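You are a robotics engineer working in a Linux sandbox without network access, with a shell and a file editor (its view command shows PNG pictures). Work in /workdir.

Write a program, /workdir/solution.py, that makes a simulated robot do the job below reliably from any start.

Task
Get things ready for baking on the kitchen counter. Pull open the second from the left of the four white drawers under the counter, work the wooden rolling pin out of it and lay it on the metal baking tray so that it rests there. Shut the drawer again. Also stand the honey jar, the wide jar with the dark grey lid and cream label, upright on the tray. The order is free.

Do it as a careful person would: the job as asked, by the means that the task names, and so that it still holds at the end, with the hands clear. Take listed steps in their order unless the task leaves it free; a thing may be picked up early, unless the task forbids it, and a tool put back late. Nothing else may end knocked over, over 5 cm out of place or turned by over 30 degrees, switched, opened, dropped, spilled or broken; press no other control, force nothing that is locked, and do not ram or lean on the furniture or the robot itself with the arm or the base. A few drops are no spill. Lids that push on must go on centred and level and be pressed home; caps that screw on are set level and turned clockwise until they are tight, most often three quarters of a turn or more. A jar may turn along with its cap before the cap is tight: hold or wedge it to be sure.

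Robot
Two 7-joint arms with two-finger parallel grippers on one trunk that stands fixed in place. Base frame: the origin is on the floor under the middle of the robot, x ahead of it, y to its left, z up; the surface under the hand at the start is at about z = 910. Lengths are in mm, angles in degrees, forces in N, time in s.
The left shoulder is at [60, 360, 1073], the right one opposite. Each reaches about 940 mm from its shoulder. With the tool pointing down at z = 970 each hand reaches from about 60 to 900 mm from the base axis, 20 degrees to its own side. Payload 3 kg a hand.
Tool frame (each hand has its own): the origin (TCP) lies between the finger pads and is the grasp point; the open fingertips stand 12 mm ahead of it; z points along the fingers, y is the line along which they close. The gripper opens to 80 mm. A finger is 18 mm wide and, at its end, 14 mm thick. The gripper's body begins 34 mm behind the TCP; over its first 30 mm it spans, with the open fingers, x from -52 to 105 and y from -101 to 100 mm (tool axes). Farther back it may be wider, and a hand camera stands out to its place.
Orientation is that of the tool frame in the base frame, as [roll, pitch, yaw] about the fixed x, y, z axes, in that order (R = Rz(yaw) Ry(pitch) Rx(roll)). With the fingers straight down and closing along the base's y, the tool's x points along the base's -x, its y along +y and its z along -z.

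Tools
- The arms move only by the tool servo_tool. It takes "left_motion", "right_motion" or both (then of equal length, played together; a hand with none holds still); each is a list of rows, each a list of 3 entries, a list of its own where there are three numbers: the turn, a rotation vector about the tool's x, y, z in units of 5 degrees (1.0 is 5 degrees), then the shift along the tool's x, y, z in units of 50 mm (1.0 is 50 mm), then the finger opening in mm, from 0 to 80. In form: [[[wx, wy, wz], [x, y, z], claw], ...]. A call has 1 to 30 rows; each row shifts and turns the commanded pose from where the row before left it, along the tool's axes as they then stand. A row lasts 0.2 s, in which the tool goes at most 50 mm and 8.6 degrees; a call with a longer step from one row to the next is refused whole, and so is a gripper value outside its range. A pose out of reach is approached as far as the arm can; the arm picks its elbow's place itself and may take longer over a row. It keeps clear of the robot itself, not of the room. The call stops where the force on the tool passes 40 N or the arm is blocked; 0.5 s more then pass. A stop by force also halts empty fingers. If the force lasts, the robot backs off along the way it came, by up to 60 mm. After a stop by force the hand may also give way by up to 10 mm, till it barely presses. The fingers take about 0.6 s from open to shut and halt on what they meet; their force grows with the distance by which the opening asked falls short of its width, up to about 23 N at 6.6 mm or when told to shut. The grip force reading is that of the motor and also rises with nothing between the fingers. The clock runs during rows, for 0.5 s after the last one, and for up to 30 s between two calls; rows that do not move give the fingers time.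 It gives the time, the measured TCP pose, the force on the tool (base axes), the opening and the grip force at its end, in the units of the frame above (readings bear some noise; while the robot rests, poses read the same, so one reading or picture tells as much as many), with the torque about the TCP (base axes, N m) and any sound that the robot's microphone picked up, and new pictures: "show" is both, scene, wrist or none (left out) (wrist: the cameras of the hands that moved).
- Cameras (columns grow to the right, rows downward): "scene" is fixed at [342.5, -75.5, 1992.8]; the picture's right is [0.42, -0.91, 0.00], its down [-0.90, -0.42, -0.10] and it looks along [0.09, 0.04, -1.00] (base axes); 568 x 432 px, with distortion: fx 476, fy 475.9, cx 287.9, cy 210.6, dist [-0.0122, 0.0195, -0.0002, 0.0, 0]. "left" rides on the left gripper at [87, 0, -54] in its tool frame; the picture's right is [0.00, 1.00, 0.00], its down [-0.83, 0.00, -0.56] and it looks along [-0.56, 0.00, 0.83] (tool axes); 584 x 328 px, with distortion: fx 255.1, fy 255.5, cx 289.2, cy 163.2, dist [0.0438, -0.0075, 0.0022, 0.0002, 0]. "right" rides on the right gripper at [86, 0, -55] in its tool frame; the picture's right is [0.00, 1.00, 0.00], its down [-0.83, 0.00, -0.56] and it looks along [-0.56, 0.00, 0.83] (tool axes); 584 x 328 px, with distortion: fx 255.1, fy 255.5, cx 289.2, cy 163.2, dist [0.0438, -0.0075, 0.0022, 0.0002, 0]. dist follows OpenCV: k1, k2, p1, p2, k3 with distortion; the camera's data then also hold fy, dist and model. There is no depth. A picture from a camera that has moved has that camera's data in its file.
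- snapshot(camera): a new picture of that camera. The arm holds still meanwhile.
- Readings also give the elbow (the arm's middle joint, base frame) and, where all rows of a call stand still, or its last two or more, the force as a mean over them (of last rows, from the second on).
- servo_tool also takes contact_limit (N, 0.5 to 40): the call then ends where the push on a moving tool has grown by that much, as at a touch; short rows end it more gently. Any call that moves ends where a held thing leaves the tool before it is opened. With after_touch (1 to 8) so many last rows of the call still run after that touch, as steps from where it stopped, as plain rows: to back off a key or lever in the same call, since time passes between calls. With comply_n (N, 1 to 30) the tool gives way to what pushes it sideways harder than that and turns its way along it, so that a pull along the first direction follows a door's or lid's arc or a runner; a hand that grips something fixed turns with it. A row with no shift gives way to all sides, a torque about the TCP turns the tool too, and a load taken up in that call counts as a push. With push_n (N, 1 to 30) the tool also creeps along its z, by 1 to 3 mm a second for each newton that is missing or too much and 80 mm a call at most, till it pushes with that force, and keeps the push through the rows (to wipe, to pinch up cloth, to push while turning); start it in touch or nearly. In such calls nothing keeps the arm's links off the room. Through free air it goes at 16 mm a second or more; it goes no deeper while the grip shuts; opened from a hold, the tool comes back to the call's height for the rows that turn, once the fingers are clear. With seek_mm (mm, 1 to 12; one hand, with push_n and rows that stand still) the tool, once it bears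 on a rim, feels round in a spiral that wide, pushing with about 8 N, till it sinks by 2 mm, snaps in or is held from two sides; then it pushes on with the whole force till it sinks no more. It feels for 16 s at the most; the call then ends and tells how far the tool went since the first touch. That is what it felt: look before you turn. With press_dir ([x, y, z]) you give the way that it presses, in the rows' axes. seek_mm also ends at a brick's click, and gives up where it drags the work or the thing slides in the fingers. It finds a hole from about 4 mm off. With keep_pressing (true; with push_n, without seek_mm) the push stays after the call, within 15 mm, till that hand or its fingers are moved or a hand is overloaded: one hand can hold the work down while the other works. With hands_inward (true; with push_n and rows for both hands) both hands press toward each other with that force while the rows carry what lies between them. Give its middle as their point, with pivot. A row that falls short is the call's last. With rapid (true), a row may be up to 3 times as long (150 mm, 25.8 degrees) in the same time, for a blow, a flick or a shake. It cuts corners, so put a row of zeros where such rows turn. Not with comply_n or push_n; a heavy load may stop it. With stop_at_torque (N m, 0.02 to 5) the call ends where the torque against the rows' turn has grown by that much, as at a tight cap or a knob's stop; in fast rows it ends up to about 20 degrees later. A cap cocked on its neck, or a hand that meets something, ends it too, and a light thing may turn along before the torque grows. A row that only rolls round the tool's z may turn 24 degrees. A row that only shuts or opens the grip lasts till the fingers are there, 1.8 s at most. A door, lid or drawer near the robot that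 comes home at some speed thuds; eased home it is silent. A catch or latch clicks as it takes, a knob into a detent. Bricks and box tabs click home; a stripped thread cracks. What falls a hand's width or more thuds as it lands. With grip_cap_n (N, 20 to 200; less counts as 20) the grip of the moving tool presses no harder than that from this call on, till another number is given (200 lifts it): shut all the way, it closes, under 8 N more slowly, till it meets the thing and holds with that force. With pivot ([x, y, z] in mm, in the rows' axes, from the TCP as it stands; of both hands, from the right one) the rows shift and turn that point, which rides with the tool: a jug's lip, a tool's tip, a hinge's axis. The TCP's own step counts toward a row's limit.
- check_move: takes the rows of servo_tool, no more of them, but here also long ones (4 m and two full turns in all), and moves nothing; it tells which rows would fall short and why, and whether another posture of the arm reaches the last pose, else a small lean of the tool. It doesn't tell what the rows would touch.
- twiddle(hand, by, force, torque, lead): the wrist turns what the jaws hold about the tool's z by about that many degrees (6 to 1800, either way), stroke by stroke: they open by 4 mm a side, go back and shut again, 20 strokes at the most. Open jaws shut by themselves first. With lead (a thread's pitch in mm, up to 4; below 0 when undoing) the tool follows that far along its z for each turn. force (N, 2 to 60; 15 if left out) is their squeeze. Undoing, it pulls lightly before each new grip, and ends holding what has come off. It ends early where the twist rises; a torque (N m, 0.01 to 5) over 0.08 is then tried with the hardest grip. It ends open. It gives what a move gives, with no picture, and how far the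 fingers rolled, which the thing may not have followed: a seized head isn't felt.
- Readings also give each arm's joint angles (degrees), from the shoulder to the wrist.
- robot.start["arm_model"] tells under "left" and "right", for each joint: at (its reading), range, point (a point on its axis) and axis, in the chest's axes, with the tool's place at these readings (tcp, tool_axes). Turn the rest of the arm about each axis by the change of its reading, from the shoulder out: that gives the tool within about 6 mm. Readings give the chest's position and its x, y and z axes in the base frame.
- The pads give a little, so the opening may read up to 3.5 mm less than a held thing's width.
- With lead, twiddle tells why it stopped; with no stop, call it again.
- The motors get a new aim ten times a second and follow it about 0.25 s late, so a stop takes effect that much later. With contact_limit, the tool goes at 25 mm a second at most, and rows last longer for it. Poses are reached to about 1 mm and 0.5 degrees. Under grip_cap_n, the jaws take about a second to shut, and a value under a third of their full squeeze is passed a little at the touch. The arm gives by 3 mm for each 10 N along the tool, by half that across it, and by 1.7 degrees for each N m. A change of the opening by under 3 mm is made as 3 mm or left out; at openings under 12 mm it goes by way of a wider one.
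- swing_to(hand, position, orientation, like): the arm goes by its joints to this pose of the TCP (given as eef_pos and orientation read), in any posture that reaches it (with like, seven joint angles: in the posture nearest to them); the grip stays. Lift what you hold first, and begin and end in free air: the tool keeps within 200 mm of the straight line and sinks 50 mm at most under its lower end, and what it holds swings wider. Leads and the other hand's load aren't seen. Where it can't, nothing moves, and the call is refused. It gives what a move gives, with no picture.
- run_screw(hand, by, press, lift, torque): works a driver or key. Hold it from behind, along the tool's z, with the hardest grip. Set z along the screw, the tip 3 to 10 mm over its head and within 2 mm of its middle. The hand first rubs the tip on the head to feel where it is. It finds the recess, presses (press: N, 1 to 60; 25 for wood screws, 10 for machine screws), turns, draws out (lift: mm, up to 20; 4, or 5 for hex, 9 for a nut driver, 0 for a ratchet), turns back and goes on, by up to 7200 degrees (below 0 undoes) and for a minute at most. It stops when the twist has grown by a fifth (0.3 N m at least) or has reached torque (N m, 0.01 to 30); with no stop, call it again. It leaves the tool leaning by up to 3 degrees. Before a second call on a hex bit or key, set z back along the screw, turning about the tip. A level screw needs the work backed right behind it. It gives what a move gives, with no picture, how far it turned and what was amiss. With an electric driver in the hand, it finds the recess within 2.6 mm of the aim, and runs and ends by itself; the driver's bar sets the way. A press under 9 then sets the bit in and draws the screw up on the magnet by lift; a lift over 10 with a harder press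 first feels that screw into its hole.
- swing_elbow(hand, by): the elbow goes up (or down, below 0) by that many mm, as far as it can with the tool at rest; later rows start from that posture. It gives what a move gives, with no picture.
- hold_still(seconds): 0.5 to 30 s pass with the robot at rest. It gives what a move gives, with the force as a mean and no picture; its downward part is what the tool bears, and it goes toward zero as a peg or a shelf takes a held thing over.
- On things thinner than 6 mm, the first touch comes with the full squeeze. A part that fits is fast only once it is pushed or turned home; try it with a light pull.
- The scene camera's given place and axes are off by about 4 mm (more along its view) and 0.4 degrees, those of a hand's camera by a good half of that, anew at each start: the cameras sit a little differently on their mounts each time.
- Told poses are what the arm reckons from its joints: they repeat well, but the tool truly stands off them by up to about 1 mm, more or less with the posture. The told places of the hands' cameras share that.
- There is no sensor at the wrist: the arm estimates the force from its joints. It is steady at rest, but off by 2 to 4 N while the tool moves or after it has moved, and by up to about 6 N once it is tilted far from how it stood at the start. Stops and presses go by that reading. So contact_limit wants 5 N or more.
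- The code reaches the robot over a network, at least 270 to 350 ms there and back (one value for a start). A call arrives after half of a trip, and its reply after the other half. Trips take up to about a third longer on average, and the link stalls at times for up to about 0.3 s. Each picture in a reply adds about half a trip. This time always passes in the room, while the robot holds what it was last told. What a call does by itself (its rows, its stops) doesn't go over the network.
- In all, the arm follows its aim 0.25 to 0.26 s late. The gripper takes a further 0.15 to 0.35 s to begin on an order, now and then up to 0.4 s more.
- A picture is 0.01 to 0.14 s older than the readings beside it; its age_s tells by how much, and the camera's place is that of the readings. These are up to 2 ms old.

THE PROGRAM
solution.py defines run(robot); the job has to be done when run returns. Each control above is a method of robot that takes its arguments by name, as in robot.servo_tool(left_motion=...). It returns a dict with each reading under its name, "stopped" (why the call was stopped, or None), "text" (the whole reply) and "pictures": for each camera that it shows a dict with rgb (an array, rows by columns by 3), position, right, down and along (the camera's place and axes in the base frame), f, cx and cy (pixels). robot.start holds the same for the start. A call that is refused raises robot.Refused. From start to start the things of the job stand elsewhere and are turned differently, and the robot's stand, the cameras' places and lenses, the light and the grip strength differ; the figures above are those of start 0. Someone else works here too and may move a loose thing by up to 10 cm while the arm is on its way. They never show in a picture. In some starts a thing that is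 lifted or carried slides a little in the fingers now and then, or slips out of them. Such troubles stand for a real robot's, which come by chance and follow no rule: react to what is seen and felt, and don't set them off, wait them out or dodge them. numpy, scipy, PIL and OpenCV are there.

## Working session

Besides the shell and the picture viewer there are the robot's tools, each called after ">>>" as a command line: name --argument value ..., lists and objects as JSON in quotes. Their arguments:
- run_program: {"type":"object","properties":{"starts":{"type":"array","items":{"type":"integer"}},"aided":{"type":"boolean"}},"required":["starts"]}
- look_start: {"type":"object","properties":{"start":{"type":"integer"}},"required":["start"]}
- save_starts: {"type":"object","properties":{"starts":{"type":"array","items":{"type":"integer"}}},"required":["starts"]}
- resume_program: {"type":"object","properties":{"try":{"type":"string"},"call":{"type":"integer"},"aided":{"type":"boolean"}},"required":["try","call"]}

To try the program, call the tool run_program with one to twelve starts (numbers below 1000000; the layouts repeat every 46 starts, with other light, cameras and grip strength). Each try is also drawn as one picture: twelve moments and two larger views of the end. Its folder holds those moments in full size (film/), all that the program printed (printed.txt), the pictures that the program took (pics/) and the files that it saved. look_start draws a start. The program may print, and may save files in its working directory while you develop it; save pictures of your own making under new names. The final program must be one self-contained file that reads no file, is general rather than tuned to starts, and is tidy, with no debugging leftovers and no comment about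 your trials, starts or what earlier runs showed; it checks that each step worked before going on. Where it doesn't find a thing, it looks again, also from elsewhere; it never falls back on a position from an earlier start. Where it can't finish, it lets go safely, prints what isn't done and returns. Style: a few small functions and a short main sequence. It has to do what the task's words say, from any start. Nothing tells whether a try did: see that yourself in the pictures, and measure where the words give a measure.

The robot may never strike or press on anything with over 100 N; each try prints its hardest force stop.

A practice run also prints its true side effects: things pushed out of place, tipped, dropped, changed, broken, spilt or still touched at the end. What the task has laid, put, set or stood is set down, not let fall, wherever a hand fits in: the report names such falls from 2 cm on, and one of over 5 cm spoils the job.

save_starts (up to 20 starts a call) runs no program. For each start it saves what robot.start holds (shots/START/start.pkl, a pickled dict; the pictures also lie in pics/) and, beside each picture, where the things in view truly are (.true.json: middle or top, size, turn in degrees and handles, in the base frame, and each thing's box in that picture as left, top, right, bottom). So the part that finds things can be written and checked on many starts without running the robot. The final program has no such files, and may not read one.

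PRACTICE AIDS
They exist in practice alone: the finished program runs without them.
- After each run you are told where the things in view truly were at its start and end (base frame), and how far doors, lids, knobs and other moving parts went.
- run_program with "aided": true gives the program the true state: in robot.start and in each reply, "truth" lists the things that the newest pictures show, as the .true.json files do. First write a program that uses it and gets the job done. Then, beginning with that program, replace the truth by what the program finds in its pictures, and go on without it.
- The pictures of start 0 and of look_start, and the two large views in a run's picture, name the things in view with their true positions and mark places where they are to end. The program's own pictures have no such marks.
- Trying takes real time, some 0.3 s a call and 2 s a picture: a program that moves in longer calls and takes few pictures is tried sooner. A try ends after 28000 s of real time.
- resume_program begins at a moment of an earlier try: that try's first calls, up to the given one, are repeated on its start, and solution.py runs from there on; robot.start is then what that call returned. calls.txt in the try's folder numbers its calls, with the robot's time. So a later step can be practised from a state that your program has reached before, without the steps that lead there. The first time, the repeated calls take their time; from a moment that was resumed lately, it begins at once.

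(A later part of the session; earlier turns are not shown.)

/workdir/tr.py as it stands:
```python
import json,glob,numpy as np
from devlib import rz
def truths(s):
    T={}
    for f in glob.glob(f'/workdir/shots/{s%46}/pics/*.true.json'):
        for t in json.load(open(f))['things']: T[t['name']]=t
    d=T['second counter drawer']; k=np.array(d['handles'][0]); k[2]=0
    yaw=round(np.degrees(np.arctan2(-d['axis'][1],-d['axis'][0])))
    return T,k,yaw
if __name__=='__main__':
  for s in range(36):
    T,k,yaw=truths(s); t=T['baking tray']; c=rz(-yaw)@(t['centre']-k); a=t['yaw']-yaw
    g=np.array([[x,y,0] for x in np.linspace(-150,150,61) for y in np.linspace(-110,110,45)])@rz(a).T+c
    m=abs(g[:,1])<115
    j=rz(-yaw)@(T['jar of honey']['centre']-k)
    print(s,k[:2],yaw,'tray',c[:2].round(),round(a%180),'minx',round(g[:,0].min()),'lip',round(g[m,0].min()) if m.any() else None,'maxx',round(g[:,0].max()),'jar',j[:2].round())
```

```bash
cd /workdir; cat p3.py
```

```text
# ---------------------------------------------------------------- the kitchen

class Kitchen:
    """The arms, and what is known of where things are."""

    def __init__(self, robot):
        self.robot, self.arms = robot, [Arm(robot, 'right'), Arm(robot, 'left')]
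        self.cabinet = self.tray = self.jar = self.pin = self.cooker = None
        self.opening, self.pin_taken = 0., False

    @property
    def drawer(self):
        return self.cabinet.shifted(-self.opening, 0)

    def by_distance(self, place):
        return sorted(self.arms, key=lambda arm: arm.distance(place))

    def other(self, arm):
        return self.arms[1 - self.arms.index(arm)]

    def overhang(self, half_width=125, middle=0):
        """How far the tray, or the pin on it, juts out over that stretch of the drawer."""
        points = self.tray.spread(lattice(np.linspace(-150, 150, 31), np.linspace(-110, 110, 23), [0]))
        if self.pin:
            points = np.r_[points, self.pin.spread(lattice(np.linspace(-PIN_HALF, PIN_HALF, 37), [-20, 20], [0]))]
        x, y, _ = self.cabinet.local(points).T
        return -x[abs(y - middle) < half_width].min(initial=0)

    def jar_is_on_tray(self):
        return self.jar is not None and (abs(self.tray.local([*self.jar, 0])[:2]) < TRAY_HALF - JAR_RADIUS).all()


def withdraw(kitchen, arm):
    """Bring the hand up into free air: in front of the counter if it is below its top, else back along the fingers."""
    (position, axes), cabinet = arm.pose, kitchen.cabinet
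    if position[2] < COUNTER_TOP:
        x, y, z = cabinet.local(position)
        x = min(x, -75 - .7 * kitchen.overhang())
        arm.move((position + 45 * UP if axes[2, 2] < -.85 else cabinet(x, y, z + 45), axes), step=12)
        arm.move((cabinet(x, y, 850), axes), (cabinet(x, y, 1140), tool(cabinet.yaw)), step=30)
    elif position[2] < 1120:
        position = position - 90 * axes[:, 2]
        arm.move((position, axes), step=20)
        arm.move((arm.within_reach(np.r_[position[:2], 1200], 700), axes))


def clear_hands(kitchen):
    """Set down whatever a hand still holds, and park both hands."""
    for arm in kitchen.arms:
        if arm.claw == 0 and arm.gap > 36:
            position, axes = arm.pose
            arm.move((position - 150 * UP, axes), step=4, contact_limit=6)
        if arm.claw == 0 and arm.gap > 5:
            arm.grip(min(80, arm.gap + 18))
        withdraw(kitchen, arm)
    for arm in kitchen.arms:
        arm.park()


def locate_cabinet(kitchen):
    """Look at the drawer fronts with both hands; in doubt, face the counter squarely and look again."""
    for arm in kitchen.arms:
        place = np.array([290., 300. * arm.side, 1130.])
        arm.move((place + [60, 0, 90], tool(0)), (place, tool(0, 8)))
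    for spread in (250, 100, 400, None):
        cabinet, sure = find_cabinet([arm.look() for arm in kitchen.arms])
        if sure:
            kitchen.cabinet = cabinet
            return
        if spread is None:
            raise Trouble('the drawers were not found')
        for arm in kitchen.arms:
            x, y, _ = cabinet.local([330., 330. * arm.side, 0])
            x = np.clip(x - 60, -380, -230)
            y = max(y * arm.side, spread - 100) * arm.side
            arm.aim(cabinet(x, y, 1190), cabinet(0, y, COUNTER_UNDERSIDE + 40))


def survey(kitchen):
    """Find the tray, the jar and the cooker from above, with the second hand too if the first misses one."""
    cabinet, views = kitchen.cabinet, []
    for arm in kitchen.by_distance(cabinet(300, -150)):
        kitchen.other(arm).park()
        for x, y, ahead in ((-50, -150, 260), (20, -200, 400), (20, -430, 400)):
            arm.aim(cabinet(x, y, 1310), cabinet(x + ahead, y, COUNTER_TOP), 720)
            views.append(arm.look())
        (kitchen.tray, fit), kitchen.jar = find_tray(views[::3], cabinet), find_jar(views, cabinet)
        note('tray', fit)
        kitchen.cooker = find_cooker(views[-2:], cabinet)
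        if fit > .5 and kitchen.jar is not None:
            break
    if fit < .4:
        raise Trouble('the tray was not found')
    return views


def watch_tray(kitchen, helper):
    """Post the free hand where it sees the tray past the working arm."""
    helper.park()
    middle = kitchen.cabinet.local(kitchen.tray.origin)
    helper.aim(kitchen.cabinet(40, middle[1] + 480 * helper.side, 1350), kitchen.tray(0, 0, COUNTER_TOP), 580)


def tray_has_moved(kitchen, arm, load):
    """Look at the tray with the free hand, and note its new place if it is no longer where it was."""
    hand, held = lattice([-55, 110], [-105, 105], [-30, -260]), lattice([-load, load], [-28, 28], [-45, 45])
    views = [kitchen.other(arm).look(arm.boxes(hand, held))]
    (tray, fit), (_, former_fit) = find_tray(views, kitchen.cabinet, kitchen.tray.origin), refine_tray(views, kitchen.tray, 5)
    note('tray', fit, former_fit)
    if fit > former_fit + .1:
        kitchen.tray = tray
    return kitchen.tray is tray


def crowding(kitchen, poses):
    """How much the hand at these poses crowds the counter, the drawer, the tray and the jar; 0 if it is well clear."""
    hand = np.r_[lattice([-32, 32], np.linspace(-101, 101, 7), [-34, -67, -100]), lattice([-52, 105], [-22, 22], [-40, -70]),
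                 lattice([0], [-44, 44], [12, -12]), ring(45, -140, 8), ring(45, -190, 8)]
    points = np.concatenate([position + hand @ axes.T for position, axes in poses])
    boxes = [(kitchen.cabinet, (0, -900, COUNTER_UNDERSIDE), (700, 900, COUNTER_TOP)),
             (kitchen.drawer, (FRONT_X, -FRONT_WIDTH / 2, 0), (DRAWER_INSIDE_X, FRONT_WIDTH / 2, DRAWER_PANEL_TOP)),
             *[(kitchen.drawer, (FRONT_X, y - 6, 0), (400, y + 6, DRAWER_WALL_TOP)) for y in (-DRAWER_HALF_WIDTH - 6, DRAWER_HALF_WIDTH + 6)],
             (kitchen.tray, (*-TRAY_HALF, COUNTER_TOP), (*TRAY_HALF, TRAY_RIM))]
    if kitchen.jar is not None:
        boxes.append((Frame(*kitchen.jar, 0), (-JAR_RADIUS, -JAR_RADIUS, COUNTER_TOP), (JAR_RADIUS, JAR_RADIUS, TRAY_FLOOR + JAR_HEIGHT)))
    gaps = [np.maximum(low - frame.local(points), frame.local(points) - high).max(1) for frame, low, high in boxes]
    return np.sum(np.maximum(12 - np.array(gaps), 0) ** 2)


def check_grip(arm, width, name):
    if abs(arm.gap - width) > 8:
        raise Trouble(f'the {name} is not in the hand')


def set_down(arm, pose, highest):
    """Lower what the hand holds toward the pose till it touches, which must be under the given height."""
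    arm.move(pose, step=2, contact_limit=6)
    if arm.pose[0][2] > highest:
        raise Trouble('something is in the way on the tray')


# ---------------------------------------------------------------- the jar

JAR_GRIP_Z, JAR_LIFT = COUNTER_TOP + JAR_HEIGHT - 11, 42


def at_jar(spot, heading, tilt, lift=0., back=0.):
    """The pose that holds the jar by its lid over the spot, or that stands back from there along the fingers."""
    axes = tool(heading, tilt, 180)
    return Frame(*spot, heading)(-3, 0, JAR_GRIP_Z + lift) - back * axes[:, 2], axes


def cooker_clearance(kitchen, spot, heading, tilt):
    if kitchen.cooker is None:
        return np.inf
    position, axes = at_jar(spot, heading, tilt)
    hand = position + lattice([-25, 25], [-101, 101], [-34, -65, -100]) @ axes.T
    return np.linalg.norm(hand[:, :2] - kitchen.cooker, axis=1).min() - COOKER_RADIUS


def jar_heading(kitchen, arm, spot, tilt):
    """A heading within reach from which the hand gets to the spot clear of the cooker; None if there is none."""
    straight = bearing(spot - arm.shoulder[:2])

    def cost(heading):
        return abs(heading - straight) - 9 * min(cooker_clearance(kitchen, spot, heading, tilt), 5)
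    for heading in sorted(straight + np.arange(-60, 61, 4), key=cost):
        if arm.reaches(*[at_jar(spot, heading, tilt + more, lift, back) for more, lift, back in ((0, 5, 75), (5, 0, 0), (0, 0, 0), (0, JAR_LIFT, 0))]):
            note('heading', straight, heading, tilt, cooker_clearance(kitchen, spot, heading, tilt))
            return heading
    return None


def follow_jar(kitchen, arm):
    """Look at the jar from the hand that comes for it; tell how far it is from where it was thought to be."""
    spot = find_jar([arm.look()], kitchen.cabinet, kitchen.jar)
    if spot is None:
        raise Trouble('the jar is not where it was')
    shift, kitchen.jar = np.linalg.norm(spot - kitchen.jar), spot
    return shift


def pick_jar(kitchen, arm, tilt):
    arm.claw = 80
    arm.swing(*at_jar(kitchen.jar, bearing(kitchen.jar - arm.shoulder[:2]), tilt, 110, 200), arm.REACHING_POSTURE)
    follow_jar(kitchen, arm)
    heading = jar_heading(kitchen, arm, kitchen.jar, tilt)
    if heading is None:
        raise Trouble('the jar is out of reach')
    arm.go(at_jar(kitchen.jar, heading, tilt, 50, 140), at_jar(kitchen.jar, heading, tilt, 5, 75), step=30)
    if follow_jar(kitchen, arm) > 25:
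        raise Trouble('the jar was moved')
    arm.go(at_jar(kitchen.jar, heading, tilt, 0, 55), at_jar(kitchen.jar, heading, tilt), step=5, contact_limit=7)
    arm.grip(0)
    check_grip(arm, 2 * JAR_RADIUS, 'jar')
    retreat = Frame(*kitchen.jar, heading)(-70, 0)[:2]
    arm.go(*[at_jar(spot, heading, tilt, JAR_LIFT) for spot in (kitchen.jar, retreat)], step=12)


def jar_corner(kitchen, arm, tilt):
    """The tray's corner for the jar, on the side away from the drawer to leave the pin's way free, and the heading there."""
    tray, cabinet = kitchen.tray, kitchen.cabinet
    away = -np.sign(tray.local(cabinet(*PIN_TURNING_PLACE))[1])
    inward = np.sign(tray.axes[:, 0] @ cabinet(1, -.2) - tray.axes[:, 0] @ cabinet.origin)
    for side, end in itertools.product((away, -away), (inward, -inward)):
        corner = tray(92 * end, 54 * side)[:2]
        heading = jar_heading(kitchen, arm, corner, tilt)
        if heading is not None and cooker_clearance(kitchen, corner, heading, tilt) > 0:
            return corner, heading
    raise Trouble('the tray is out of reach')


def put_jar(kitchen, arm, tilt):
    for _ in range(3):
        corner, heading = jar_corner(kitchen, arm, tilt)
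        arm.go(at_jar(corner, heading, tilt, JAR_LIFT), step=18)
        if not tray_has_moved(kitchen, arm, JAR_RADIUS):
            break
    set_down(arm, at_jar(corner, heading, tilt, -2), JAR_GRIP_Z + 22)
    check_grip(arm, 2 * JAR_RADIUS, 'jar')
    arm.grip(80)
    arm.go(at_jar(corner, heading, tilt, 10, 70), step=12)
    kitchen.jar = corner
    follow_jar(kitchen, arm)


def stand_jar(kitchen):
    survey(kitchen)
    if kitchen.jar is None:
        raise Trouble('the jar was not found')
    if not kitchen.jar_is_on_tray():
        arm, helper = kitchen.by_distance(kitchen.jar)
        tilt = np.interp(arm.distance(kitchen.jar), (650, 900), (38, 58))
        watch_tray(kitchen, helper)
        pick_jar(kitchen, arm, tilt)
        put_jar(kitchen, arm, tilt)
    if not kitchen.jar_is_on_tray():
        raise Trouble('the jar is not on the tray')


# ---------------------------------------------------------------- the drawer

KNOB_WIDTH, HOOK_Z, FINGER_HALF = 27, 814, 9


def knob_way(kitchen, opening, lean):
    """The way from above the counter's edge down to the knob; under the edge the hand has to lie flatter."""
    cabinet, tilt = kitchen.cabinet, np.interp(opening, (0, 60), (58, 42))
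    x = min(-opening - 5, -80 - .7 * kitchen.overhang())
    places = (x, 0, 1140), (x, 0, 970), [x, 0, KNOB_Z] + 45 * turn('x', -lean) @ UP, (-opening, 0, KNOB_Z)
    return [(cabinet(*place), cabinet.axes @ turn('x', -lean * part) @ tool(0, tilt * part)) for place, part in zip(places, (0, .3, .85, 1))]


def slide_by_knob(kitchen, target):
    """Take the knob, slide the drawer to the target opening, and let go."""
    def at_knob(opening):
        return knob_way(kitchen, opening, lean)[-1]
    clear_hands(kitchen)
    for arm, lean in [(arm, -size * arm.side) for size in (15, 30, 0) for arm in kitchen.by_distance(kitchen.cabinet.origin)]:
        if arm.reaches(*knob_way(kitchen, kitchen.opening, lean), at_knob(60), *knob_way(kitchen, target, lean)[::-1]):
            break
    else:
        raise Trouble('the knob is out of reach')
    note('knob', arm.name, lean)
    arm.claw = 56
    arm.go(*knob_way(kitchen, kitchen.opening, lean)[:3])
    if kitchen.opening == 0:
        kitchen.cabinet = refine_cabinet(arm.look(), kitchen.cabinet) or kitchen.cabinet
    arm.move(at_knob(kitchen.opening), step=5, contact_limit=8)
    arm.grip(0)
    check_grip(arm, KNOB_WIDTH, 'knob')
    if target > 0:
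        arm.move(at_knob(max(60, kitchen.opening)), at_knob(target), step=10)
    else:
        arm.move(at_knob(min(60, kitchen.opening)), at_knob(min(20, kitchen.opening)), step=10)
        arm.move(at_knob(-13), step=3, contact_limit=25)
    check_grip(arm, KNOB_WIDTH, 'knob')
    kitchen.opening = max(-kitchen.cabinet.local(arm.pose[0])[0], 0)
    arm.grip(56)
    way = knob_way(kitchen, kitchen.opening, lean)[2::-1]
    arm.move(way[0], step=15)
    arm.move(*way[1:])


def slide_by_edge(kitchen, target):
    """Slide the open drawer on by the top edge of its front, with the shut fingers behind it or before it."""
    cabinet, outward = kitchen.cabinet, target > kitchen.opening
    touch, clear = (DRAWER_PANEL_X + FINGER_HALF, 18) if outward else (FRONT_X - FINGER_HALF, -18)
    start, end = touch - kitchen.opening + clear, touch - target
    places = (start, 1100), (start, 850), (start, HOOK_Z), (end, HOOK_Z), (end + clear, HOOK_Z), (end + clear, 930)
    clear_hands(kitchen)
    for y, arm in itertools.product((0, -60, 60, -120, 120), kitchen.by_distance(cabinet.origin)[::-1]):
        way = [(cabinet(x, y, z), tool(cabinet.yaw)) for x, z in places]
        if arm.reaches(*way):
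            break
    else:
        raise Trouble("the drawer's edge is out of reach")
    note('edge', arm.name, y)
    arm.claw = 0
    arm.go(*way[:2], step=40)
    arm.go(way[2], step=5, contact_limit=8)
    arm.move(way[3], step=12)
    arm.go(*way[4:], step=25)
    kitchen.opening = find_opening(arm.look(), cabinet) or 0.
    if abs(kitchen.opening - target) > 12:
        raise Trouble('the drawer did not follow the hand')
    kitchen.opening = target


def open_drawer(kitchen):
    """Pull the drawer part way by its knob, then as far as it goes without meeting the robot's table."""
    cabinet = kitchen.cabinet
    corners_x = min(cabinet(FRONT_X, side * FRONT_WIDTH / 2)[0] for side in (-1, 1))
    widest = min(DRAWER_TRAVEL, (corners_x - ROBOT_TABLE_X - 9) / cabinet.axes[0, 0])
    part = max(140, 125 + kitchen.overhang())
    if kitchen.opening < part - 8:
        slide_by_knob(kitchen, part)
    if kitchen.opening < part - 8:
        raise Trouble('the drawer did not open')
    if kitchen.opening < widest - 12:
        slide_by_edge(kitchen, widest)


def shut_drawer(kitchen):
    part = max(120, 85 + kitchen.overhang(230))
    if kitchen.opening > part + 30:
        slide_by_edge(kitchen, part)
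    if kitchen.opening > 0:
        slide_by_knob(kitchen, 0)
    if kitchen.opening > 11:
        raise Trouble('the drawer did not shut')


# ---------------------------------------------------------------- the pin

PIN_Z, PIN_FRONTMOST, HAND_FRONTMOST, HAND_TILT = DRAWER_FLOOR + BARREL_RADIUS, 236, 175, 8
PIN_CARRY_Z, PIN_TURNING_PLACE = 990, (-80, 0)


def at_pin(frame, middle, yaw=0., pitch=0., roll=0., along=0., rise=2.):
    """The pose astride the pin's barrel, `along` it from its middle and `rise` back from its axis."""
    axes = frame.axes @ turn('z', yaw) @ turn('y', pitch) @ turn('x', roll)
    return frame(*middle) + axes @ [along, 0, rise], axes @ tool(0, HAND_TILT)


def see_pin_in_drawer(kitchen, arm):
    drawer, views = kitchen.drawer, []
    for z, tilt in ((1000, -10), (890, 0)):
        arm.go((drawer(170, 0, z), tool(drawer.yaw, tilt)))
        views.append(arm.look())
    pin, value = find_pin(views, drawer, (205, 335, 10), (-102, 102, 6), (PIN_Z, PIN_Z, 1), (-36, 36, 3))
    note('pin', *pin, value)
    if value < .55:
        raise Trouble('the pin was not found in the drawer')
    return pin[:3], pin[3]


def rake_pin(kitchen, arm, middle, yaw, along):
    """Bring a pin that lies too near a wall for the hand toward the drawer's middle, between half-open fingers."""
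    drawer, spot = kitchen.drawer, middle + along * pin_axis(yaw)
    roll = np.clip(.4 * spot[1], -30, 30)
    arm.claw = np.clip(2 * ((DRAWER_HALF_WIDTH - abs(spot[1]) - 4) / np.cos(np.radians(roll)) - 14), 26, 54)
    arm.go(at_pin(drawer, spot + 100 * UP, yaw, roll=roll, rise=45), at_pin(drawer, spot, yaw, roll=roll, rise=45), step=25)
    if arm.move(at_pin(drawer, spot, yaw, roll=roll, rise=13), step=3, contact_limit=6):
        arm.move(at_pin(drawer, spot * [1, 0, 1], yaw, rise=10), step=4, contact_limit=20)
    else:
        position, axes = arm.pose
        arm.move((position - drawer.axes[:, 1] * 40 * np.sign(spot[1]), axes), step=3, contact_limit=20)
    position, axes = arm.pose
    arm.go((position - 40 * axes[:, 2], axes), step=10)


def take_pin(kitchen, arm):
    """Work the pin straight, to the front and the middle of the drawer, till it can be held where it balances."""
    drawer = kitchen.drawer
    for _ in range(10):
        arm.claw = 66
        middle, yaw = see_pin_in_drawer(kitchen, arm)
        sin, cos = abs(np.sin(np.radians(yaw))), np.cos(np.radians(yaw))
        under_edge = min(max(kitchen.opening - kitchen.overhang(160) - 85, PIN_FRONTMOST), kitchen.opening - 50 - 70 * sin)
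        past_tray = kitchen.opening - kitchen.overhang() - 52 - 70 * sin
        along, entry = [(np.clip(middle[0], HAND_FRONTMOST, x) - middle[0]) / cos for x in (under_edge, min(under_edge, past_tray))]
        side = (middle + along * pin_axis(yaw))[1]
        if abs(side) > 26:
            rake_pin(kitchen, arm, middle, yaw, entry)
            continue
        arm.go(at_pin(drawer, middle + 70 * UP, yaw, roll=.4 * side, along=entry, rise=35),
               at_pin(drawer, middle, yaw, roll=.4 * side, along=along, rise=35), step=25)
        arm.go(at_pin(drawer, middle, yaw, roll=.4 * side, along=along), step=4, contact_limit=8)
        arm.grip(0)
        kitchen.pin_taken = True
        check_grip(arm, 2 * BARREL_RADIUS, 'pin')
        x = max(PIN_FRONTMOST, HAND_FRONTMOST - along)
        arm.go(at_pin(drawer, [x, 0, PIN_Z + 2], along=along), step=8)
        if along > -6 or (middle[0] - x < 5 and along > -16):
            return along
        arm.grip(60)
        arm.go(at_pin(drawer, [x, 0, PIN_Z], along=along, rise=40), step=10)
    raise Trouble('the pin could not be worked into reach')


def way_out(kitchen, along):
    """Lift the pin, tip its front up and draw it out between the drawer's front and the counter's edge."""
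    drawer, under_edge = kitchen.drawer, COUNTER_UNDERSIDE - BARREL_RADIUS - 7
    y = min((0, 65, -65), key=lambda y: max(kitchen.overhang(110, y), kitchen.opening - PIN_FRONTMOST - 58))
    slope = (DRAWER_PANEL_TOP + BARREL_RADIUS + 11 - under_edge) / (kitchen.opening - DRAWER_PANEL_X)
    pitch, clear = np.degrees(np.arctan(slope)), kitchen.opening - PIN_HALF - kitchen.overhang(30, y) - 16
    lifted = [at_pin(drawer, [PIN_FRONTMOST, side, 798], pitch=3, along=along) for side in (0, y)]
    slanted = [at_pin(drawer, [x, y, under_edge + slope * (kitchen.opening - x)], pitch=pitch, along=along) for x in (PIN_FRONTMOST, clear)]
    return [*lifted, *slanted, at_pin(drawer, [clear, y, PIN_CARRY_Z], along=along)]


def way_to_tray(kitchen, arm, along, roll):
    """From over the drawer to the tray's long side across from the jar, ending with the handles on the rim."""
    tray, cabinet = kitchen.tray, kitchen.cabinet
    start = tray.local(cabinet(*PIN_TURNING_PLACE))
    jar = tray.local([*kitchen.jar, 0]) if kitchen.jar_is_on_tray() else -start
    x, y, _ = cabinet.local(tray(-8 * np.sign(jar[0]), -44 * np.sign(jar[1])))
    yaw = (tray.yaw - cabinet.yaw + 90 + 15 * arm.side) % 180 - 90 - 15 * arm.side
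    height = PIN_CARRY_Z if start[1] * np.sign(jar[1]) < 10 else COUNTER_TOP + JAR_HEIGHT + 50
    roll *= -np.sign(cabinet.shifted(x, y, yaw).local(arm.shoulder)[1])
    places = (*PIN_TURNING_PLACE, height), (x, y, height), (x, y, TRAY_RIM + HANDLE_RADIUS - 12)
    return [at_pin(cabinet, place, yaw, roll=roll, along=along) for place in places]


def pin_plan(kitchen):
    """The arm that can take the pin all the way while the other watches, and how far its hand has to lean at the tray."""
    for roll, arm in itertools.product((0, 12), kitchen.by_distance(kitchen.cabinet(-300, 0))[::-1]):
        down = [at_pin(kitchen.drawer, [PIN_FRONTMOST, 0, z]) for z in (1000, PIN_Z)]
        way = *down, *way_out(kitchen, 0), *way_to_tray(kitchen, arm, 0, roll)
        if arm.reaches(*way):
            watch_tray(kitchen, kitchen.other(arm))
            if arm.reaches(*way):
                note('pin plan', arm.name, roll)
                return arm, roll
            kitchen.other(arm).park()
    raise Trouble('the tray is out of reach with the pin')


def pin_on_tray(kitchen, views):
    """The pin's frame if the views show it lying on the tray, else None."""
    pin, value = find_pin(views, kitchen.tray, (-50, 50, 10), (-84, 84, 6), (942, 942, 1), (-30, 30, 3))
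    note('pin on tray', *pin, value)
    return kitchen.tray.shifted(*pin[[0, 1, 3]]) if value > .6 else None


def draw_pin_out(kitchen, arm):
    """Bring the pin from the drawer's floor up into free air; where it catches, take it back over the floor."""
    along = take_pin(kitchen, arm)
    way = way_out(kitchen, along)
    if not arm.move(*way[:-1], step=5, contact_limit=12):
        if arm.gap > 2 * BARREL_RADIUS - 8:
            arm.move(way[0], step=5, contact_limit=12)
        raise Trouble('the pin did not come out of the drawer')
    arm.go(way[-1], step=20)
    return along


def find_fallen_pin(kitchen):
    """Search the counter and the drawer: the place of the pin however it lies, or None if it is flat in the drawer."""
    drawer, arm, views = kitchen.drawer, kitchen.by_distance(kitchen.drawer.origin)[1], []
    counter = (kitchen.opening - 20, kitchen.opening + 400, 14), (-480, 300, 14), (940, 940, 1)
    finds = [find_pin(survey(kitchen)[:2], drawer, *counter, (-90, 84, 6), margin=6)]
    clear_hands(kitchen)
    for y in (-90, 90):
        arm.aim(drawer(70, y, 1180), drawer(200, y / 3, 800))
        views.append(arm.look())
    arm.park()
    finds.append(find_pin(views, drawer, (70, 326, 16), (-96, 96, 12), (725, 875, 30), (-90, 81, 9), (-45, 45, 15), margin=6))
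    place, value = max(finds, key=lambda find: find[1])
    note('fallen', *finds[0][0], finds[0][1], '|', *finds[1][0], finds[1][1])
    return place if value > .45 and place[2] > PIN_Z + 15 else None


def way_to_fallen_pin(kitchen, place, flip, roll):
    return [at_pin(kitchen.drawer, place[:3] + up * UP, place[3] + flip, -place[4] if flip else place[4], roll, rise=rise)
            for up, rise in ((1050 - place[2], 50), (60, 50), (0, 50), (0, 2))]


def pick_up_pin(kitchen, arm, place):
    """Take a fallen pin by its middle, from the side with the most room, and lift it clear of the counter's edge."""
    def cost(grip):
        return crowding(kitchen, way_to_fallen_pin(kitchen, place, *grip)[1:]) + 2 * abs(grip[1]) + abs((place[3] + grip[0] + 180) % 360 - 180)
    grips = sorted(itertools.product((0, 180), range(-45, 46, 15)), key=cost)
    grip = next((grip for grip in grips if arm.reaches(*way_to_fallen_pin(kitchen, place, *grip))), None)
    if grip is None:
        raise Trouble('the pin is out of reach')
    note('grip', *grip, cost(grip), cost(grips[0]))
    arm.claw, views = 62, []
    for pose in way_to_fallen_pin(kitchen, place, *grip)[:2]:
        arm.go(pose, step=25)
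        views.append(arm.look())
    place, value = find_pin(views, kitchen.drawer, *[(c - 2 * step, c + 2 * step, step) for c, step in zip(place, (6, 6, 6, 3, 3))])
    note('near', *place, value)
    if value < .4:
        raise Trouble('the pin is not where it was')
    arm.go(*way_to_fallen_pin(kitchen, place, *grip)[2:], step=4, contact_limit=8)
    arm.grip(0)
    check_grip(arm, 2 * BARREL_RADIUS, 'pin')
    tips = place[:3] + np.outer([-PIN_HALF, PIN_HALF], pin_axis(*place[3:]))
    back = max(tips[tips[:, 2] < COUNTER_TOP, 0].max(initial=0) + 25 + kitchen.overhang() - kitchen.opening, 0)
    (position, axes), top = arm.pose, max(1030, place[2] + 130)
    clear = position + kitchen.drawer.axes @ [-back, 0, 30 + .6 * back]
    arm.go((position + 30 * UP, axes), (clear, axes), step=5, contact_limit=12)
    arm.go((np.r_[clear[:2], top], axes), at_pin(kitchen.cabinet, (*PIN_TURNING_PLACE, top)), step=20)


def lay_pin(kitchen):
    fallen, along = find_fallen_pin(kitchen) if kitchen.pin_taken else None, 0
    arm, roll = pin_plan(kitchen)
    if fallen is None:
        along = draw_pin_out(kitchen, arm)
    else:
        pick_up_pin(kitchen, arm, fallen)
    for _ in range(3):
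        turned, over, down = way_to_tray(kitchen, arm, along, roll)
        arm.go(turned, over, step=20)
        if not tray_has_moved(kitchen, arm, PIN_HALF + 20):
            break
    set_down(arm, down, TRAY_RIM + 30)
    check_grip(arm, 2 * BARREL_RADIUS, 'pin')
    arm.grip(58)
    position, axes = arm.pose
    arm.go((position + 40 * UP, axes), step=8)
    withdraw(kitchen, arm)
    kitchen.pin = pin_on_tray(kitchen, [kitchen.other(arm).look(), arm.look()])
    if not kitchen.pin:
        raise Trouble('the pin is not on the tray')


# ---------------------------------------------------------------- the sequence

def attempt(kitchen, step, tries):
    """Try a step till it works, and tell whether it did; the hands end clear."""
    for _ in range(tries):
        try:
            step(kitchen)
            return True
        except (Trouble, kitchen.robot.Refused) as trouble:
            print(f'{step.__name__}: {trouble}')
        finally:
            clear_hands(kitchen)
    return False


def run(robot):
    kitchen = Kitchen(robot)
    if attempt(kitchen, locate_cabinet, 2):
        attempt(kitchen, stand_jar, 6)
        if attempt(kitchen, open_drawer, 3) and attempt(kitchen, lay_pin, 6):
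            attempt(kitchen, shut_drawer, 3)
```

```bash
cd /workdir; cat lg.py; cat pv.py; cat t16.py; cat t19.py; cat kin.py; ls runs | tail -40
```

```text
import sys,re
a,b=(int(sys.argv[2]),int(sys.argv[3])) if len(sys.argv)>3 else (0,10**6)
n=0; last={}
for l in open(f'/workdir/runs/{sys.argv[1]}/log.txt'):
    if l[0].isdigit(): n=int(l.split()[0])
    if a<=n<=b:
        l=l.rstrip().replace(', ',' ').replace("'",'').replace(' None','').replace('second counter ','').replace('baking ','').replace(' of honey','').replace('rolling ','').replace('right','R').replace('left','L').replace('servo ','')
        if l[0].isdigit():
            l=re.sub(r'-?\d+\.\d+',lambda m:str(round(float(m.group()))),l)
            l=re.sub(r':\d+','',l).replace(' at its end (1 is at the shoulder)','').replace('; another posture of the arm reaches the last pose','; other').replace('the arm would meet the','meets').replace('the force on the tool changed by as much as was asked','touch').replace(' degrees','°').replace('short by ','')
            l=re.sub(r'; the commanded pose.*','',l); l=re.sub(r'(check \w \w+) .*?(\(row|row)',r'\1 \2',l); l=l.replace('[swing ','[').replace('[grip ','[g ')
            if ' snap ' in l:
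                for m in re.findall(r'\((\w+) (\[.*?)\)',l):
                    if last.get(m[0])==m[1]: l=l.replace(f' ({m[0]} {m[1]})','')
                    last[m[0]]=m[1]
        print(l[:200])
import sys
from dev import *
from sh import sheet
run=sys.argv[1]; names=picnames(run)
sheet([f'/workdir/runs/{run}/pics/{names[int(n)]}.png' for n in sys.argv[4:]],'/workdir/v/t.png',int(sys.argv[2]),float(sys.argv[3]))
from dev import *
from kin import fk
import ast,sys
run=sys.argv[1]; K,T=truecab('x/'+run)
for l in open(f'runs/{run}/joints.txt'):
    n,h,q=ast.literal_eval(l)
    if int(sys.argv[2])<=n<=int(sys.argv[3]):
        t,S,P,A=fk(h,q)
        print(n,h,q,'tcp',K.local(t),'wrist',K.local(P[4]),'j6 axis',(A[5]@K.axes*100).round(),'elbow',K.local(P[3]))
import glob,ast,re,sys,numpy as np
from tr import truths
lo=np.array([-164,-99,-164,6,-164,-33,-209]); hi=np.array([164,99,164,174,164,179,119])
seen=set()
for run in sorted(glob.glob('runs/0[12][0-9]_start*'),reverse=True):
    try: J={n:(h,np.array(q)) for n,h,q in map(ast.literal_eval,open(run+'/joints.txt'))}
    except FileNotFoundError: continue
    s=int(run.split('start')[1]); T,k,yaw=truths(s)
    cur=None; out=[]
    for l in open(run+'/log.txt'):
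        if '# knob' in l: cur=[l.split()[2][0]+l.split()[3],[]]; out.append(cur)
        m=re.match(r'(\d+) servo \w+ .*'+sys.argv[1],l)
        if m and cur: cur[1].append(J[int(m[1])][1])
    key=(tuple(k),yaw)
    if key in seen or len(out)<2: continue
    seen.add(key)
    def d(c):
        Q=np.array(c[1]); M=np.minimum(Q-lo,hi-Q).min(0); return f'{c[0]} j{M.argmin()+1}:{M.min():.0f}'
    print(run[5:],k[:2],yaw,[d(c) for c in out if c[1]])
import numpy as np, pickle
from scipy.spatial.transform import Rotation as Rot
from devlib import tool
AM=pickle.load(open('/workdir/shots/0/start.pkl','rb'))['arm_model']
def rot(a,t):
    a=a/np.linalg.norm(a);K=np.array([[0,-a[2],a[1]],[a[2],0,-a[0]],[-a[1],a[0],0]]);return np.eye(3)+np.sin(t)*K+(1-np.cos(t))*K@K
def fk(h,q):
    m=AM[h];R=np.eye(3);t=np.array([0,0,1073.]);P=[];A=[]
    for i in range(7):
        p=np.array(m['point'][i]);a=np.array(m['axis'][i])
        P.append(R@p+t);A.append(R@a)
        Q=rot(a,np.radians(q[i]-m['at'][i]));t=t+R@(p-Q@p);R=R@Q
    return R@np.array(m['tcp'])+t,R@np.array(m['tool_axes']).T,np.array(P),np.array(A)
def ik(h,p,R,q0,fix=None,it=60):
    q=np.array(q0,float);lo,hi=np.array(AM[h]['range']).T
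    for _ in range(it):
        t,S,P,A=fk(h,q)
        e=np.r_[p-t,200*Rot.from_matrix(R@S.T).as_rotvec()]
        if np.linalg.norm(e)<0.3: return q
        J=np.r_[np.cross(A,t-P).T,200*A.T]
        if fix is not None: J[:,fix]=0
        d=np.degrees(J.T@np.linalg.solve(J@J.T+100*np.eye(6),e))
        q=np.clip(q+d*min(1,20/np.abs(d).max()),lo,hi)
    return None
def margin(h,q):
    lo,hi=np.array(AM[h]['range']).T
    return np.minimum(q-lo,hi-q).min()
def sols(h,p,R,n=30,seed=0):
    rng=np.random.default_rng(seed);lo,hi=np.array(AM[h]['range']).T;out=[]
    for _ in range(n):
        q=ik(h,np.array(p,float),R,lo+(hi-lo)*(0.15+0.7*rng.random(7)))
        if q is not None: out.append(q)
    return out
if __name__=='__main__':
    np.set_printoptions(precision=0,suppress=True,linewidth=150)
    print(fk('right',[-77.2, -83.4, 122.0, 107.9, 12.0, -3.9, 79.4])[::2])
    for name,k,yaw in [('a',(468,163),0),('b',(468,13),0),('c',(518,212),0),('d',(605,128),45),('e',(517,-287),-45)]:
        u=np.array([np.cos(np.radians(yaw)),np.sin(np.radians(yaw)),0])
        for h in ('left','right'):
            for s in (0,140):
                S=sols(h,np.r_[k,760]-u*s,tool(yaw,55),40)
                S.sort(key=lambda q:-margin(h,q))
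                print(name,h,s,len(S))
                for q in S[:2]:
                    P=fk(h,q)[2];print('     ',q,round(margin(h,q)),'el',P[3],'wr',P[4])
017_start8
017_start9
018_start8
019_start33
020_start0
020_start15
020_start17
020_start18
020_start23
020_start25
020_start26
020_start29
020_start30
020_start33
020_start7
020_start8
021_start14
021_start16
021_start19
021_start20
021_start21
021_start22
021_start24
021_start27
021_start28
021_start31
021_start4
021_start6
022_start0
022_start1
022_start14
022_start18
022_start24
022_start25
022_start30
022_start32
022_start33
022_start34
022_start35
022_start9
```

```bash
cd /workdir; python tr.py 2>/dev/null | head -60
```

```text
0 [468. 163.] 0 tray [ 155. -111.] 136 minx -29 lip -29 maxx 339 jar [ 396. -323.]
1 [605. 128.] 45 tray [ 107. -182.] 86 minx -13 lip 2 maxx 228 jar [355. -85.]
2 [568. 112.] 0 tray [ 133. -291.] 179 minx -19 lip None maxx 285 jar [ 393. -330.]
3 [518. 162.] 0 tray [ 150. -108.] 99 minx 18 lip 18 maxx 282 jar [ 363. -298.]
4 [518. 112.] 0 tray [ 134. -228.] 122 minx -39 lip 33 maxx 307 jar [ 374. -349.]
5 [568. 112.] 0 tray [170. -96.] 154 minx -13 lip -4 maxx 353 jar [ 351. -322.]
6 [568. 162.] 0 tray [172. -82.] 118 minx 4 lip 4 maxx 340 jar [ 365. -363.]
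7 [ 517. -287.] -45 tray [194. -94.] 87 minx 77 lip 83 maxx 312 jar [ 373. -355.]
8 [468. 112.] 0 tray [ 154. -196.] 105 minx 9 lip 9 maxx 299 jar [ 385. -294.]
9 [468. 112.] 0 tray [ 103. -234.] 82 minx -27 lip 9 maxx 233 jar [ 386. -314.]
10 [518. 162.] 0 tray [ 141. -185.] 91 minx 28 lip 28 maxx 254 jar [ 314. -144.]
11 [568. 162.] 0 tray [189. -88.] 8 minx 25 lip 25 maxx 353 jar [ 373. -365.]
12 [568. 112.] 0 tray [ 187. -106.] 146 minx 1 lip 1 maxx 373 jar [ 369. -356.]
13 [568. 112.] 0 tray [ 152. -150.] 125 minx -24 lip -24 maxx 328 jar [ 400. -343.]
14 [568. 162.] 0 tray [ 135. -146.] 53 minx -43 lip 23 maxx 313 jar [ 379. -286.]
15 [568.  13.] 0 tray [ 159. -170.] 40 minx -27 lip 54 maxx 345 jar [ 412. -273.]
16 [518. 163.] 0 tray [ 164. -173.] 167 minx -7 lip 23 maxx 335 jar [ 390. -336.]
17 [ 517. -287.] -45 tray [ 148. -160.] 102 minx 10 lip 10 maxx 287 jar [ 385. -288.]
18 [518. 212.] 0 tray [ 220. -206.] 89 minx 107 lip 112 maxx 333 jar [ 389. -295.]
19 [518. 162.] 0 tray [ 120. -228.] 99 minx -12 lip -12 maxx 252 jar [ 361. -344.]
20 [518. 162.] 0 tray [ 214. -140.] 91 minx 101 lip 101 maxx 327 jar [ 377. -364.]
21 [568. 112.] 0 tray [ 172. -203.] 5 minx 13 lip 13 maxx 331 jar [ 400. -308.]
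22 [518. 112.] 0 tray [ 142. -229.] 130 minx -39 lip 46 maxx 323 jar [ 412. -272.]
23 [568. 112.] 0 tray [ 132. -176.] 121 minx -40 lip -40 maxx 304 jar [ 395. -281.]
24 [518. 163.] 0 tray [142. -90.] 79 minx 5 lip 25 maxx 279 jar [ 389. -296.]
25 [468. 163.] 0 tray [ 197. -247.] 87 minx 79 lip 94 maxx 315 jar [ 378. -315.]
26 [468.  13.] 0 tray [ 166. -115.] 155 minx -16 lip 3 maxx 348 jar [ 402. -311.]
27 [568. 112.] 0 tray [ 130. -181.] 172 minx -34 lip -12 maxx 294 jar [ 354. -277.]
28 [518. 212.] 0 tray [ 172. -106.] 113 minx 12 lip 12 maxx 332 jar [ 382. -368.]
29 [518. -38.] 0 tray [ 175. -161.] 157 minx -6 lip 33 maxx 356 jar [ 412. -272.]
30 [518. 212.] 0 tray [ 175. -105.] 167 minx 4 lip 20 maxx 346 jar [ 308. -315.]
31 [568. 112.] 0 tray [195. -88.] 9 minx 30 lip 30 maxx 360 jar [ 396. -354.]
32 [518. 212.] 0 tray [ 151. -215.] 3 minx -5 lip -5 maxx 307 jar [ 357. -319.]
33 [ 517. -216.] -45 tray [ 119. -113.] 5 minx -40 lip -40 maxx 278 jar [ 368. -297.]
34 [518. 162.] 0 tray [212. -89.] 4 minx 55 lip 55 maxx 369 jar [ 396. -321.]
35 [568. 112.] 0 tray [ 178. -109.] 53 minx 0 lip 36 maxx 356 jar [ 390. -366.]
```

```bash
cd /workdir; python lg.py 022_start30 | tail -60; python t16.py 022_start30 150 400 | tail -30
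```

```text
97 R lay_pin 233 [692 152 992] [180 8 167] F [-2 0 -4] gap 46
98 snap L tray_has_moved (pin [691 152 996] -105 [958 1034])
  # tray 0.35 0.35
99 R set_down 240 [694 152 940] [180 8 167] F [-1 -1 -4] gap 46 stopped in row 29 (R hand): touch
100 R [g lay_pin] 242 [694 152 940] [180 8 167] F [-1 -2 -3] gap 58
101 R lay_pin 244 [694 152 980] [-180 8 167] F [-1 -2 0] gap 58
102 R withdraw 246 [687 152 1015] [-180 8 167] F [0 0 -1] gap 58   row 3 (row 3: the arm is stretched; 18 mm and 0°)
103 R withdraw 248 [599 86 1200] [-180 8 167] F [1 1 -2] gap 58
104 snap L lay_pin (pin [692 152 946] -103 [920 972]) (tray [693 107 922] 167 0)
105 snap R lay_pin
  # pin on tray 8.8 -40.5 942.0 0.0 0.0 1.02
106 swing R [park] 252 [330 -520 1250] [-180 0 160] F [1 0 1] gap 58
107 swing L [park] 256 [330 520 1251] [-180 0 -160] F [2 1 0] gap 80
108 check R slide_by_edge row 2 3 4 5 6 (row 2: meets robots body; 243 mm and 0°; other)
109 check L slide_by_edge row 2 3 4 5 6 (row 2: meets robots body; 191 mm and 0°; other)
110 check R slide_by_edge row 2 3 4 (row 2: meets other arm; 216 mm and 0°; other)
111 check L slide_by_edge row 2 3 4 (row 2: joint 2 4; 118 mm and 0°; other)
112 check R slide_by_edge row 1 2 3 4 5 6 (row 1: meets other arm; 36 mm and 1°; other)
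113 check L slide_by_edge row 2 3 4 5 6 (row 2: meets robots body; 230 mm and 0°; other)
  # edge R -120.0
115 R slide_by_edge 264 [159 91 851] [180 0 -180] F [0 0 -1] gap 0
116 R slide_by_edge 267 [158 91 815] [180 0 -180] F [0 -2 2] gap 0
117 R slide_by_edge 272 [416 92 814] [180 0 -180] F [-2 -1 0] gap 0
118 R slide_by_edge 274 [396 91 931] [180 0 -180] F [0 0 -2] gap 0
119 snap R slide_by_edge (drawer [607 212 731] 114)
  # opening 117.37 0.87
120 R withdraw 277 [397 91 1021] [180 0 -180] F [0 -1 -1] gap 0
121 R withdraw 278 [397 91 1200] [180 0 -180] F [-1 0 0] gap 0
122 swing R [park] 282 [330 -520 1249] [-180 0 160] F [-1 2 1] gap 0
  # knob L -15.0
124 L slide_by_knob 286 [394 201 801] [164 35 171] F [3 0 -1] gap 56
125 L slide_by_knob 290 [401 211 760] [160 40 167] F [4 1 -3] gap 56
126 L [g slide_by_knob] 292 [401 212 761] [160 40 167] F [4 3 -2] gap 26
127 L slide_by_knob 293 [401 212 761] [160 40 167] F [4 4 -2] gap 26   row 1 (row 1: joint 6; 10 mm and 0°)
128 L slide_by_knob 294 [409 212 760] [160 41 167] F [0 2 -9] gap 26   row 4 (row 4: joint 6; 4 mm and 1°)
129 L slide_by_knob 296 [415 212 761] [159 42 166] F [1 3 -10] gap 26   row 3 (row 3: joint 6; 3 mm and 1°)
130 L [g slide_by_knob] 299 [414 212 762] [159 42 166] F [3 1 -3] gap 55
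131 L slide_by_knob 300 [410 199 805] [164 35 171] F [4 0 -2] gap 55
132 L slide_by_knob 303 [411 212 1139] [-180 0 -180] F [1 0 0] gap 55
shut_drawer: the drawer did not shut
133 swing L [park] 305 [330 520 1250] [180 0 -160] F [1 0 1] gap 55
  # knob L -15.0
135 L slide_by_knob 310 [411 199 804] [165 35 171] F [4 0 -2] gap 55
136 L slide_by_knob 314 [414 211 759] [160 40 167] F [4 0 -3] gap 55
137 L [g slide_by_knob] 316 [414 212 760] [160 40 167] F [2 4 -1] gap 26
138 L slide_by_knob 318 [460 212 760] [160 40 167] F [2 9 -2] gap 26   row 6 (row 6: joint 6; 9 mm and 2°)
139 L slide_by_knob 322 [484 212 760] [156 44 164] F [5 1 -2] gap 26 stopped in row 15 (L hand): touch
140 L [g slide_by_knob] 323 [482 212 760] [156 44 164] F [3 1 -3] gap 55
141 L slide_by_knob 325 [434 199 804] [163 40 169] F [4 2 -3] gap 55
142 L slide_by_knob 329 [434 212 1141] [-180 0 -180] F [0 1 -1] gap 55
shut_drawer: the drawer did not shut
143 swing L [park] 330 [330 520 1251] [-180 0 -160] F [1 0 0] gap 55
  # knob L -15.0
145 L slide_by_knob 335 [432 201 801] [163 40 169] F [3 1 -3] gap 55
146 L slide_by_knob 338 [456 206 784] [161 42 167] F [3 2 -3] gap 55   row 8 (row 8: joint 6; 6 mm and 1°)
147 L [g slide_by_knob] 340 [456 206 784] [161 42 167] F [3 3 -3] gap 0
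shut_drawer: the knob is not in the hand
148 L withdraw 342 [439 206 829] [161 42 167] F [3 1 -2] gap 0
149 L withdraw 346 [439 204 1140] [180 0 180] F [1 1 0] gap 0
150 swing L [park] 348 [330 520 1251] [-180 0 -160] F [0 -1 0] gap 0
150 left [-22.7, -43.2, -5.1, 130.7, -3.4, 92.3, -6.8] tcp [-188.1  308.2 1250.9] wrist [-267.3  269.  1457.8] j6 axis [-45.  89.  -0.] elbow [-605.1   94.4 1359.6]
```

```bash
cd /workdir; python t19.py slide_by_knob; cat dev.py | head -60; cat tr.py
```

```text
022_start35 [568. 112.] 0 ['l-15.0 j7:0', 'l-15.0 j6:9']
022_start34 [518. 162.] 0 ['l-15.0 j6:0', 'l-15.0 j6:0']
022_start33 [ 517. -216.] -45 ['r15.0 j7:20', 'r15.0 j2:22']
022_start32 [518. 212.] 0 ['r15.0 j7:2', 'l-15.0 j6:-0', 'l-15.0 j6:0', 'l-15.0 j6:0']
022_start24 [518. 163.] 0 ['l-15.0 j6:1', 'l-15.0 j6:1']
022_start0 [468. 163.] 0 ['l-15.0 j6:0', 'l-15.0 j6:0']
020_start8 [468. 112.] 0 ['l-15.0 j4:10', 'l-15.0 j6:9']
020_start7 [ 517. -287.] -45 ['r15.0 j7:18', 'r15.0 j4:24']
020_start29 [518. -38.] 0 ['r15.0 j2:16', 'r15.0 j2:19']
020_start26 [468.  13.] 0 ['l-15.0 j2:20', 'l-15.0 j2:20']
020_start15 [568.  13.] 0 ['l-15.0 j7:0', 'l-15.0 j7:0']
017_start11 [568. 162.] 0 ['l-15.0 j7:0', 'l-15.0 j6:1']
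017_start1 [605. 128.] 45 ['l-15.0 j7:-0', 'l-15.0 j7:-0', 'l-15.0 j7:-0']
import pickle, glob, numpy as np, cv2
from tr import truths
NOTES=[]
def note(*a): NOTES.append(tuple(round(float(x),2) if not isinstance(x,str) else x for x in a))
exec(open('/workdir/p1.py').read())
def fingers(cam,gap):
    # tool pose from camera
    Rt=np.array([[0,1,0],[-.83,0,-.56],[-.56,0,.83]]); Rc=np.array([cam['right'],cam['down'],cam['along']])
    R=Rc.T@Rt; p=np.array(cam['position'])-R@[87,0,-54]
    return [p+(np.r_[lattice([-13,13],[gap/2-2,gap/2+17],[15,-8]),lattice([-14,14],[gap/2,gap/2+28],[-34])]*[1,s,1])@R.T for s in (-1,1)]
def load(f,gap=80):
    r=pickle.load(open(f,'rb')); n,c=list(r['pictures'].items())[0]
    v=View(c,fingers(c,gap) if n!='scene' else ()); v.truth={t['name']:t for t in r.get('truth',[])}; return v
def snaps(run,*ids,gap=80): return [load(glob.glob(f'{run}/snap{i:02d}*')[0],gap) for i in ids]
RUNS=sorted(glob.glob('/workdir/runs/008_start*'),key=lambda r:int(r.split('start')[1]))
def sid(run): return int(run.split('start')[1])
def truecab(run):
    T,k,yaw=truths(sid(run)); return Frame(k[0],k[1],yaw),T
def draw(v,pts,col=(0,255,0),im=None):
    if im is None:
        im=cv2.resize(v.camera['rgb'][...,::-1],None,fx=2,fy=2); im[np.isnan(v.layers[...,0])]//=2
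    for a,b in zip(*v.pixels(np.asarray(pts,float).reshape(-1,3))): cv2.circle(im,(int(a),int(b)),2,col,-1)
    return im
np.set_printoptions(precision=1,suppress=True,linewidth=160)
import json, re, os
def pic(run, name, gap=80):
    f=f'/workdir/runs/{run}/pics/{name}'
    c=json.load(open(f+'.json')); c['rgb']=cv2.imread(f+'.png')[...,::-1].copy()
    return View(c, fingers(c,gap) if 'scene' not in name else ())
def picnames(run):
    """my call number -> framework picture name"""
    names=sorted(os.path.basename(f)[:-4] for f in glob.glob(f'/workdir/runs/{run}/pics/*.png') if not os.path.basename(f).startswith('000'))
    calls=[int(l.split()[0]) for l in open(f'/workdir/runs/{run}/log.txt') if re.match(r'\d+ snap',l)]
    return dict(zip(calls,names))
def call(run,n,gap=80): return pic(run,picnames(run)[n],gap)
import json,glob,numpy as np
from devlib import rz
def truths(s):
    T={}
    for f in glob.glob(f'/workdir/shots/{s%46}/pics/*.true.json'):
        for t in json.load(open(f))['things']: T[t['name']]=t
    d=T['second counter drawer']; k=np.array(d['handles'][0]); k[2]=0
    yaw=round(np.degrees(np.arctan2(-d['axis'][1],-d['axis'][0])))
    return T,k,yaw
if __name__=='__main__':
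  for s in range(36):
    T,k,yaw=truths(s); t=T['baking tray']; c=rz(-yaw)@(t['centre']-k); a=t['yaw']-yaw
    g=np.array([[x,y,0] for x in np.linspace(-150,150,61) for y in np.linspace(-110,110,45)])@rz(a).T+c
    m=abs(g[:,1])<115
    j=rz(-yaw)@(T['jar of honey']['centre']-k)
    print(s,k[:2],yaw,'tray',c[:2].round(),round(a%180),'minx',round(g[:,0].min()),'lip',round(g[m,0].min()) if m.any() else None,'maxx',round(g[:,0].max()),'jar',j[:2].round())
```

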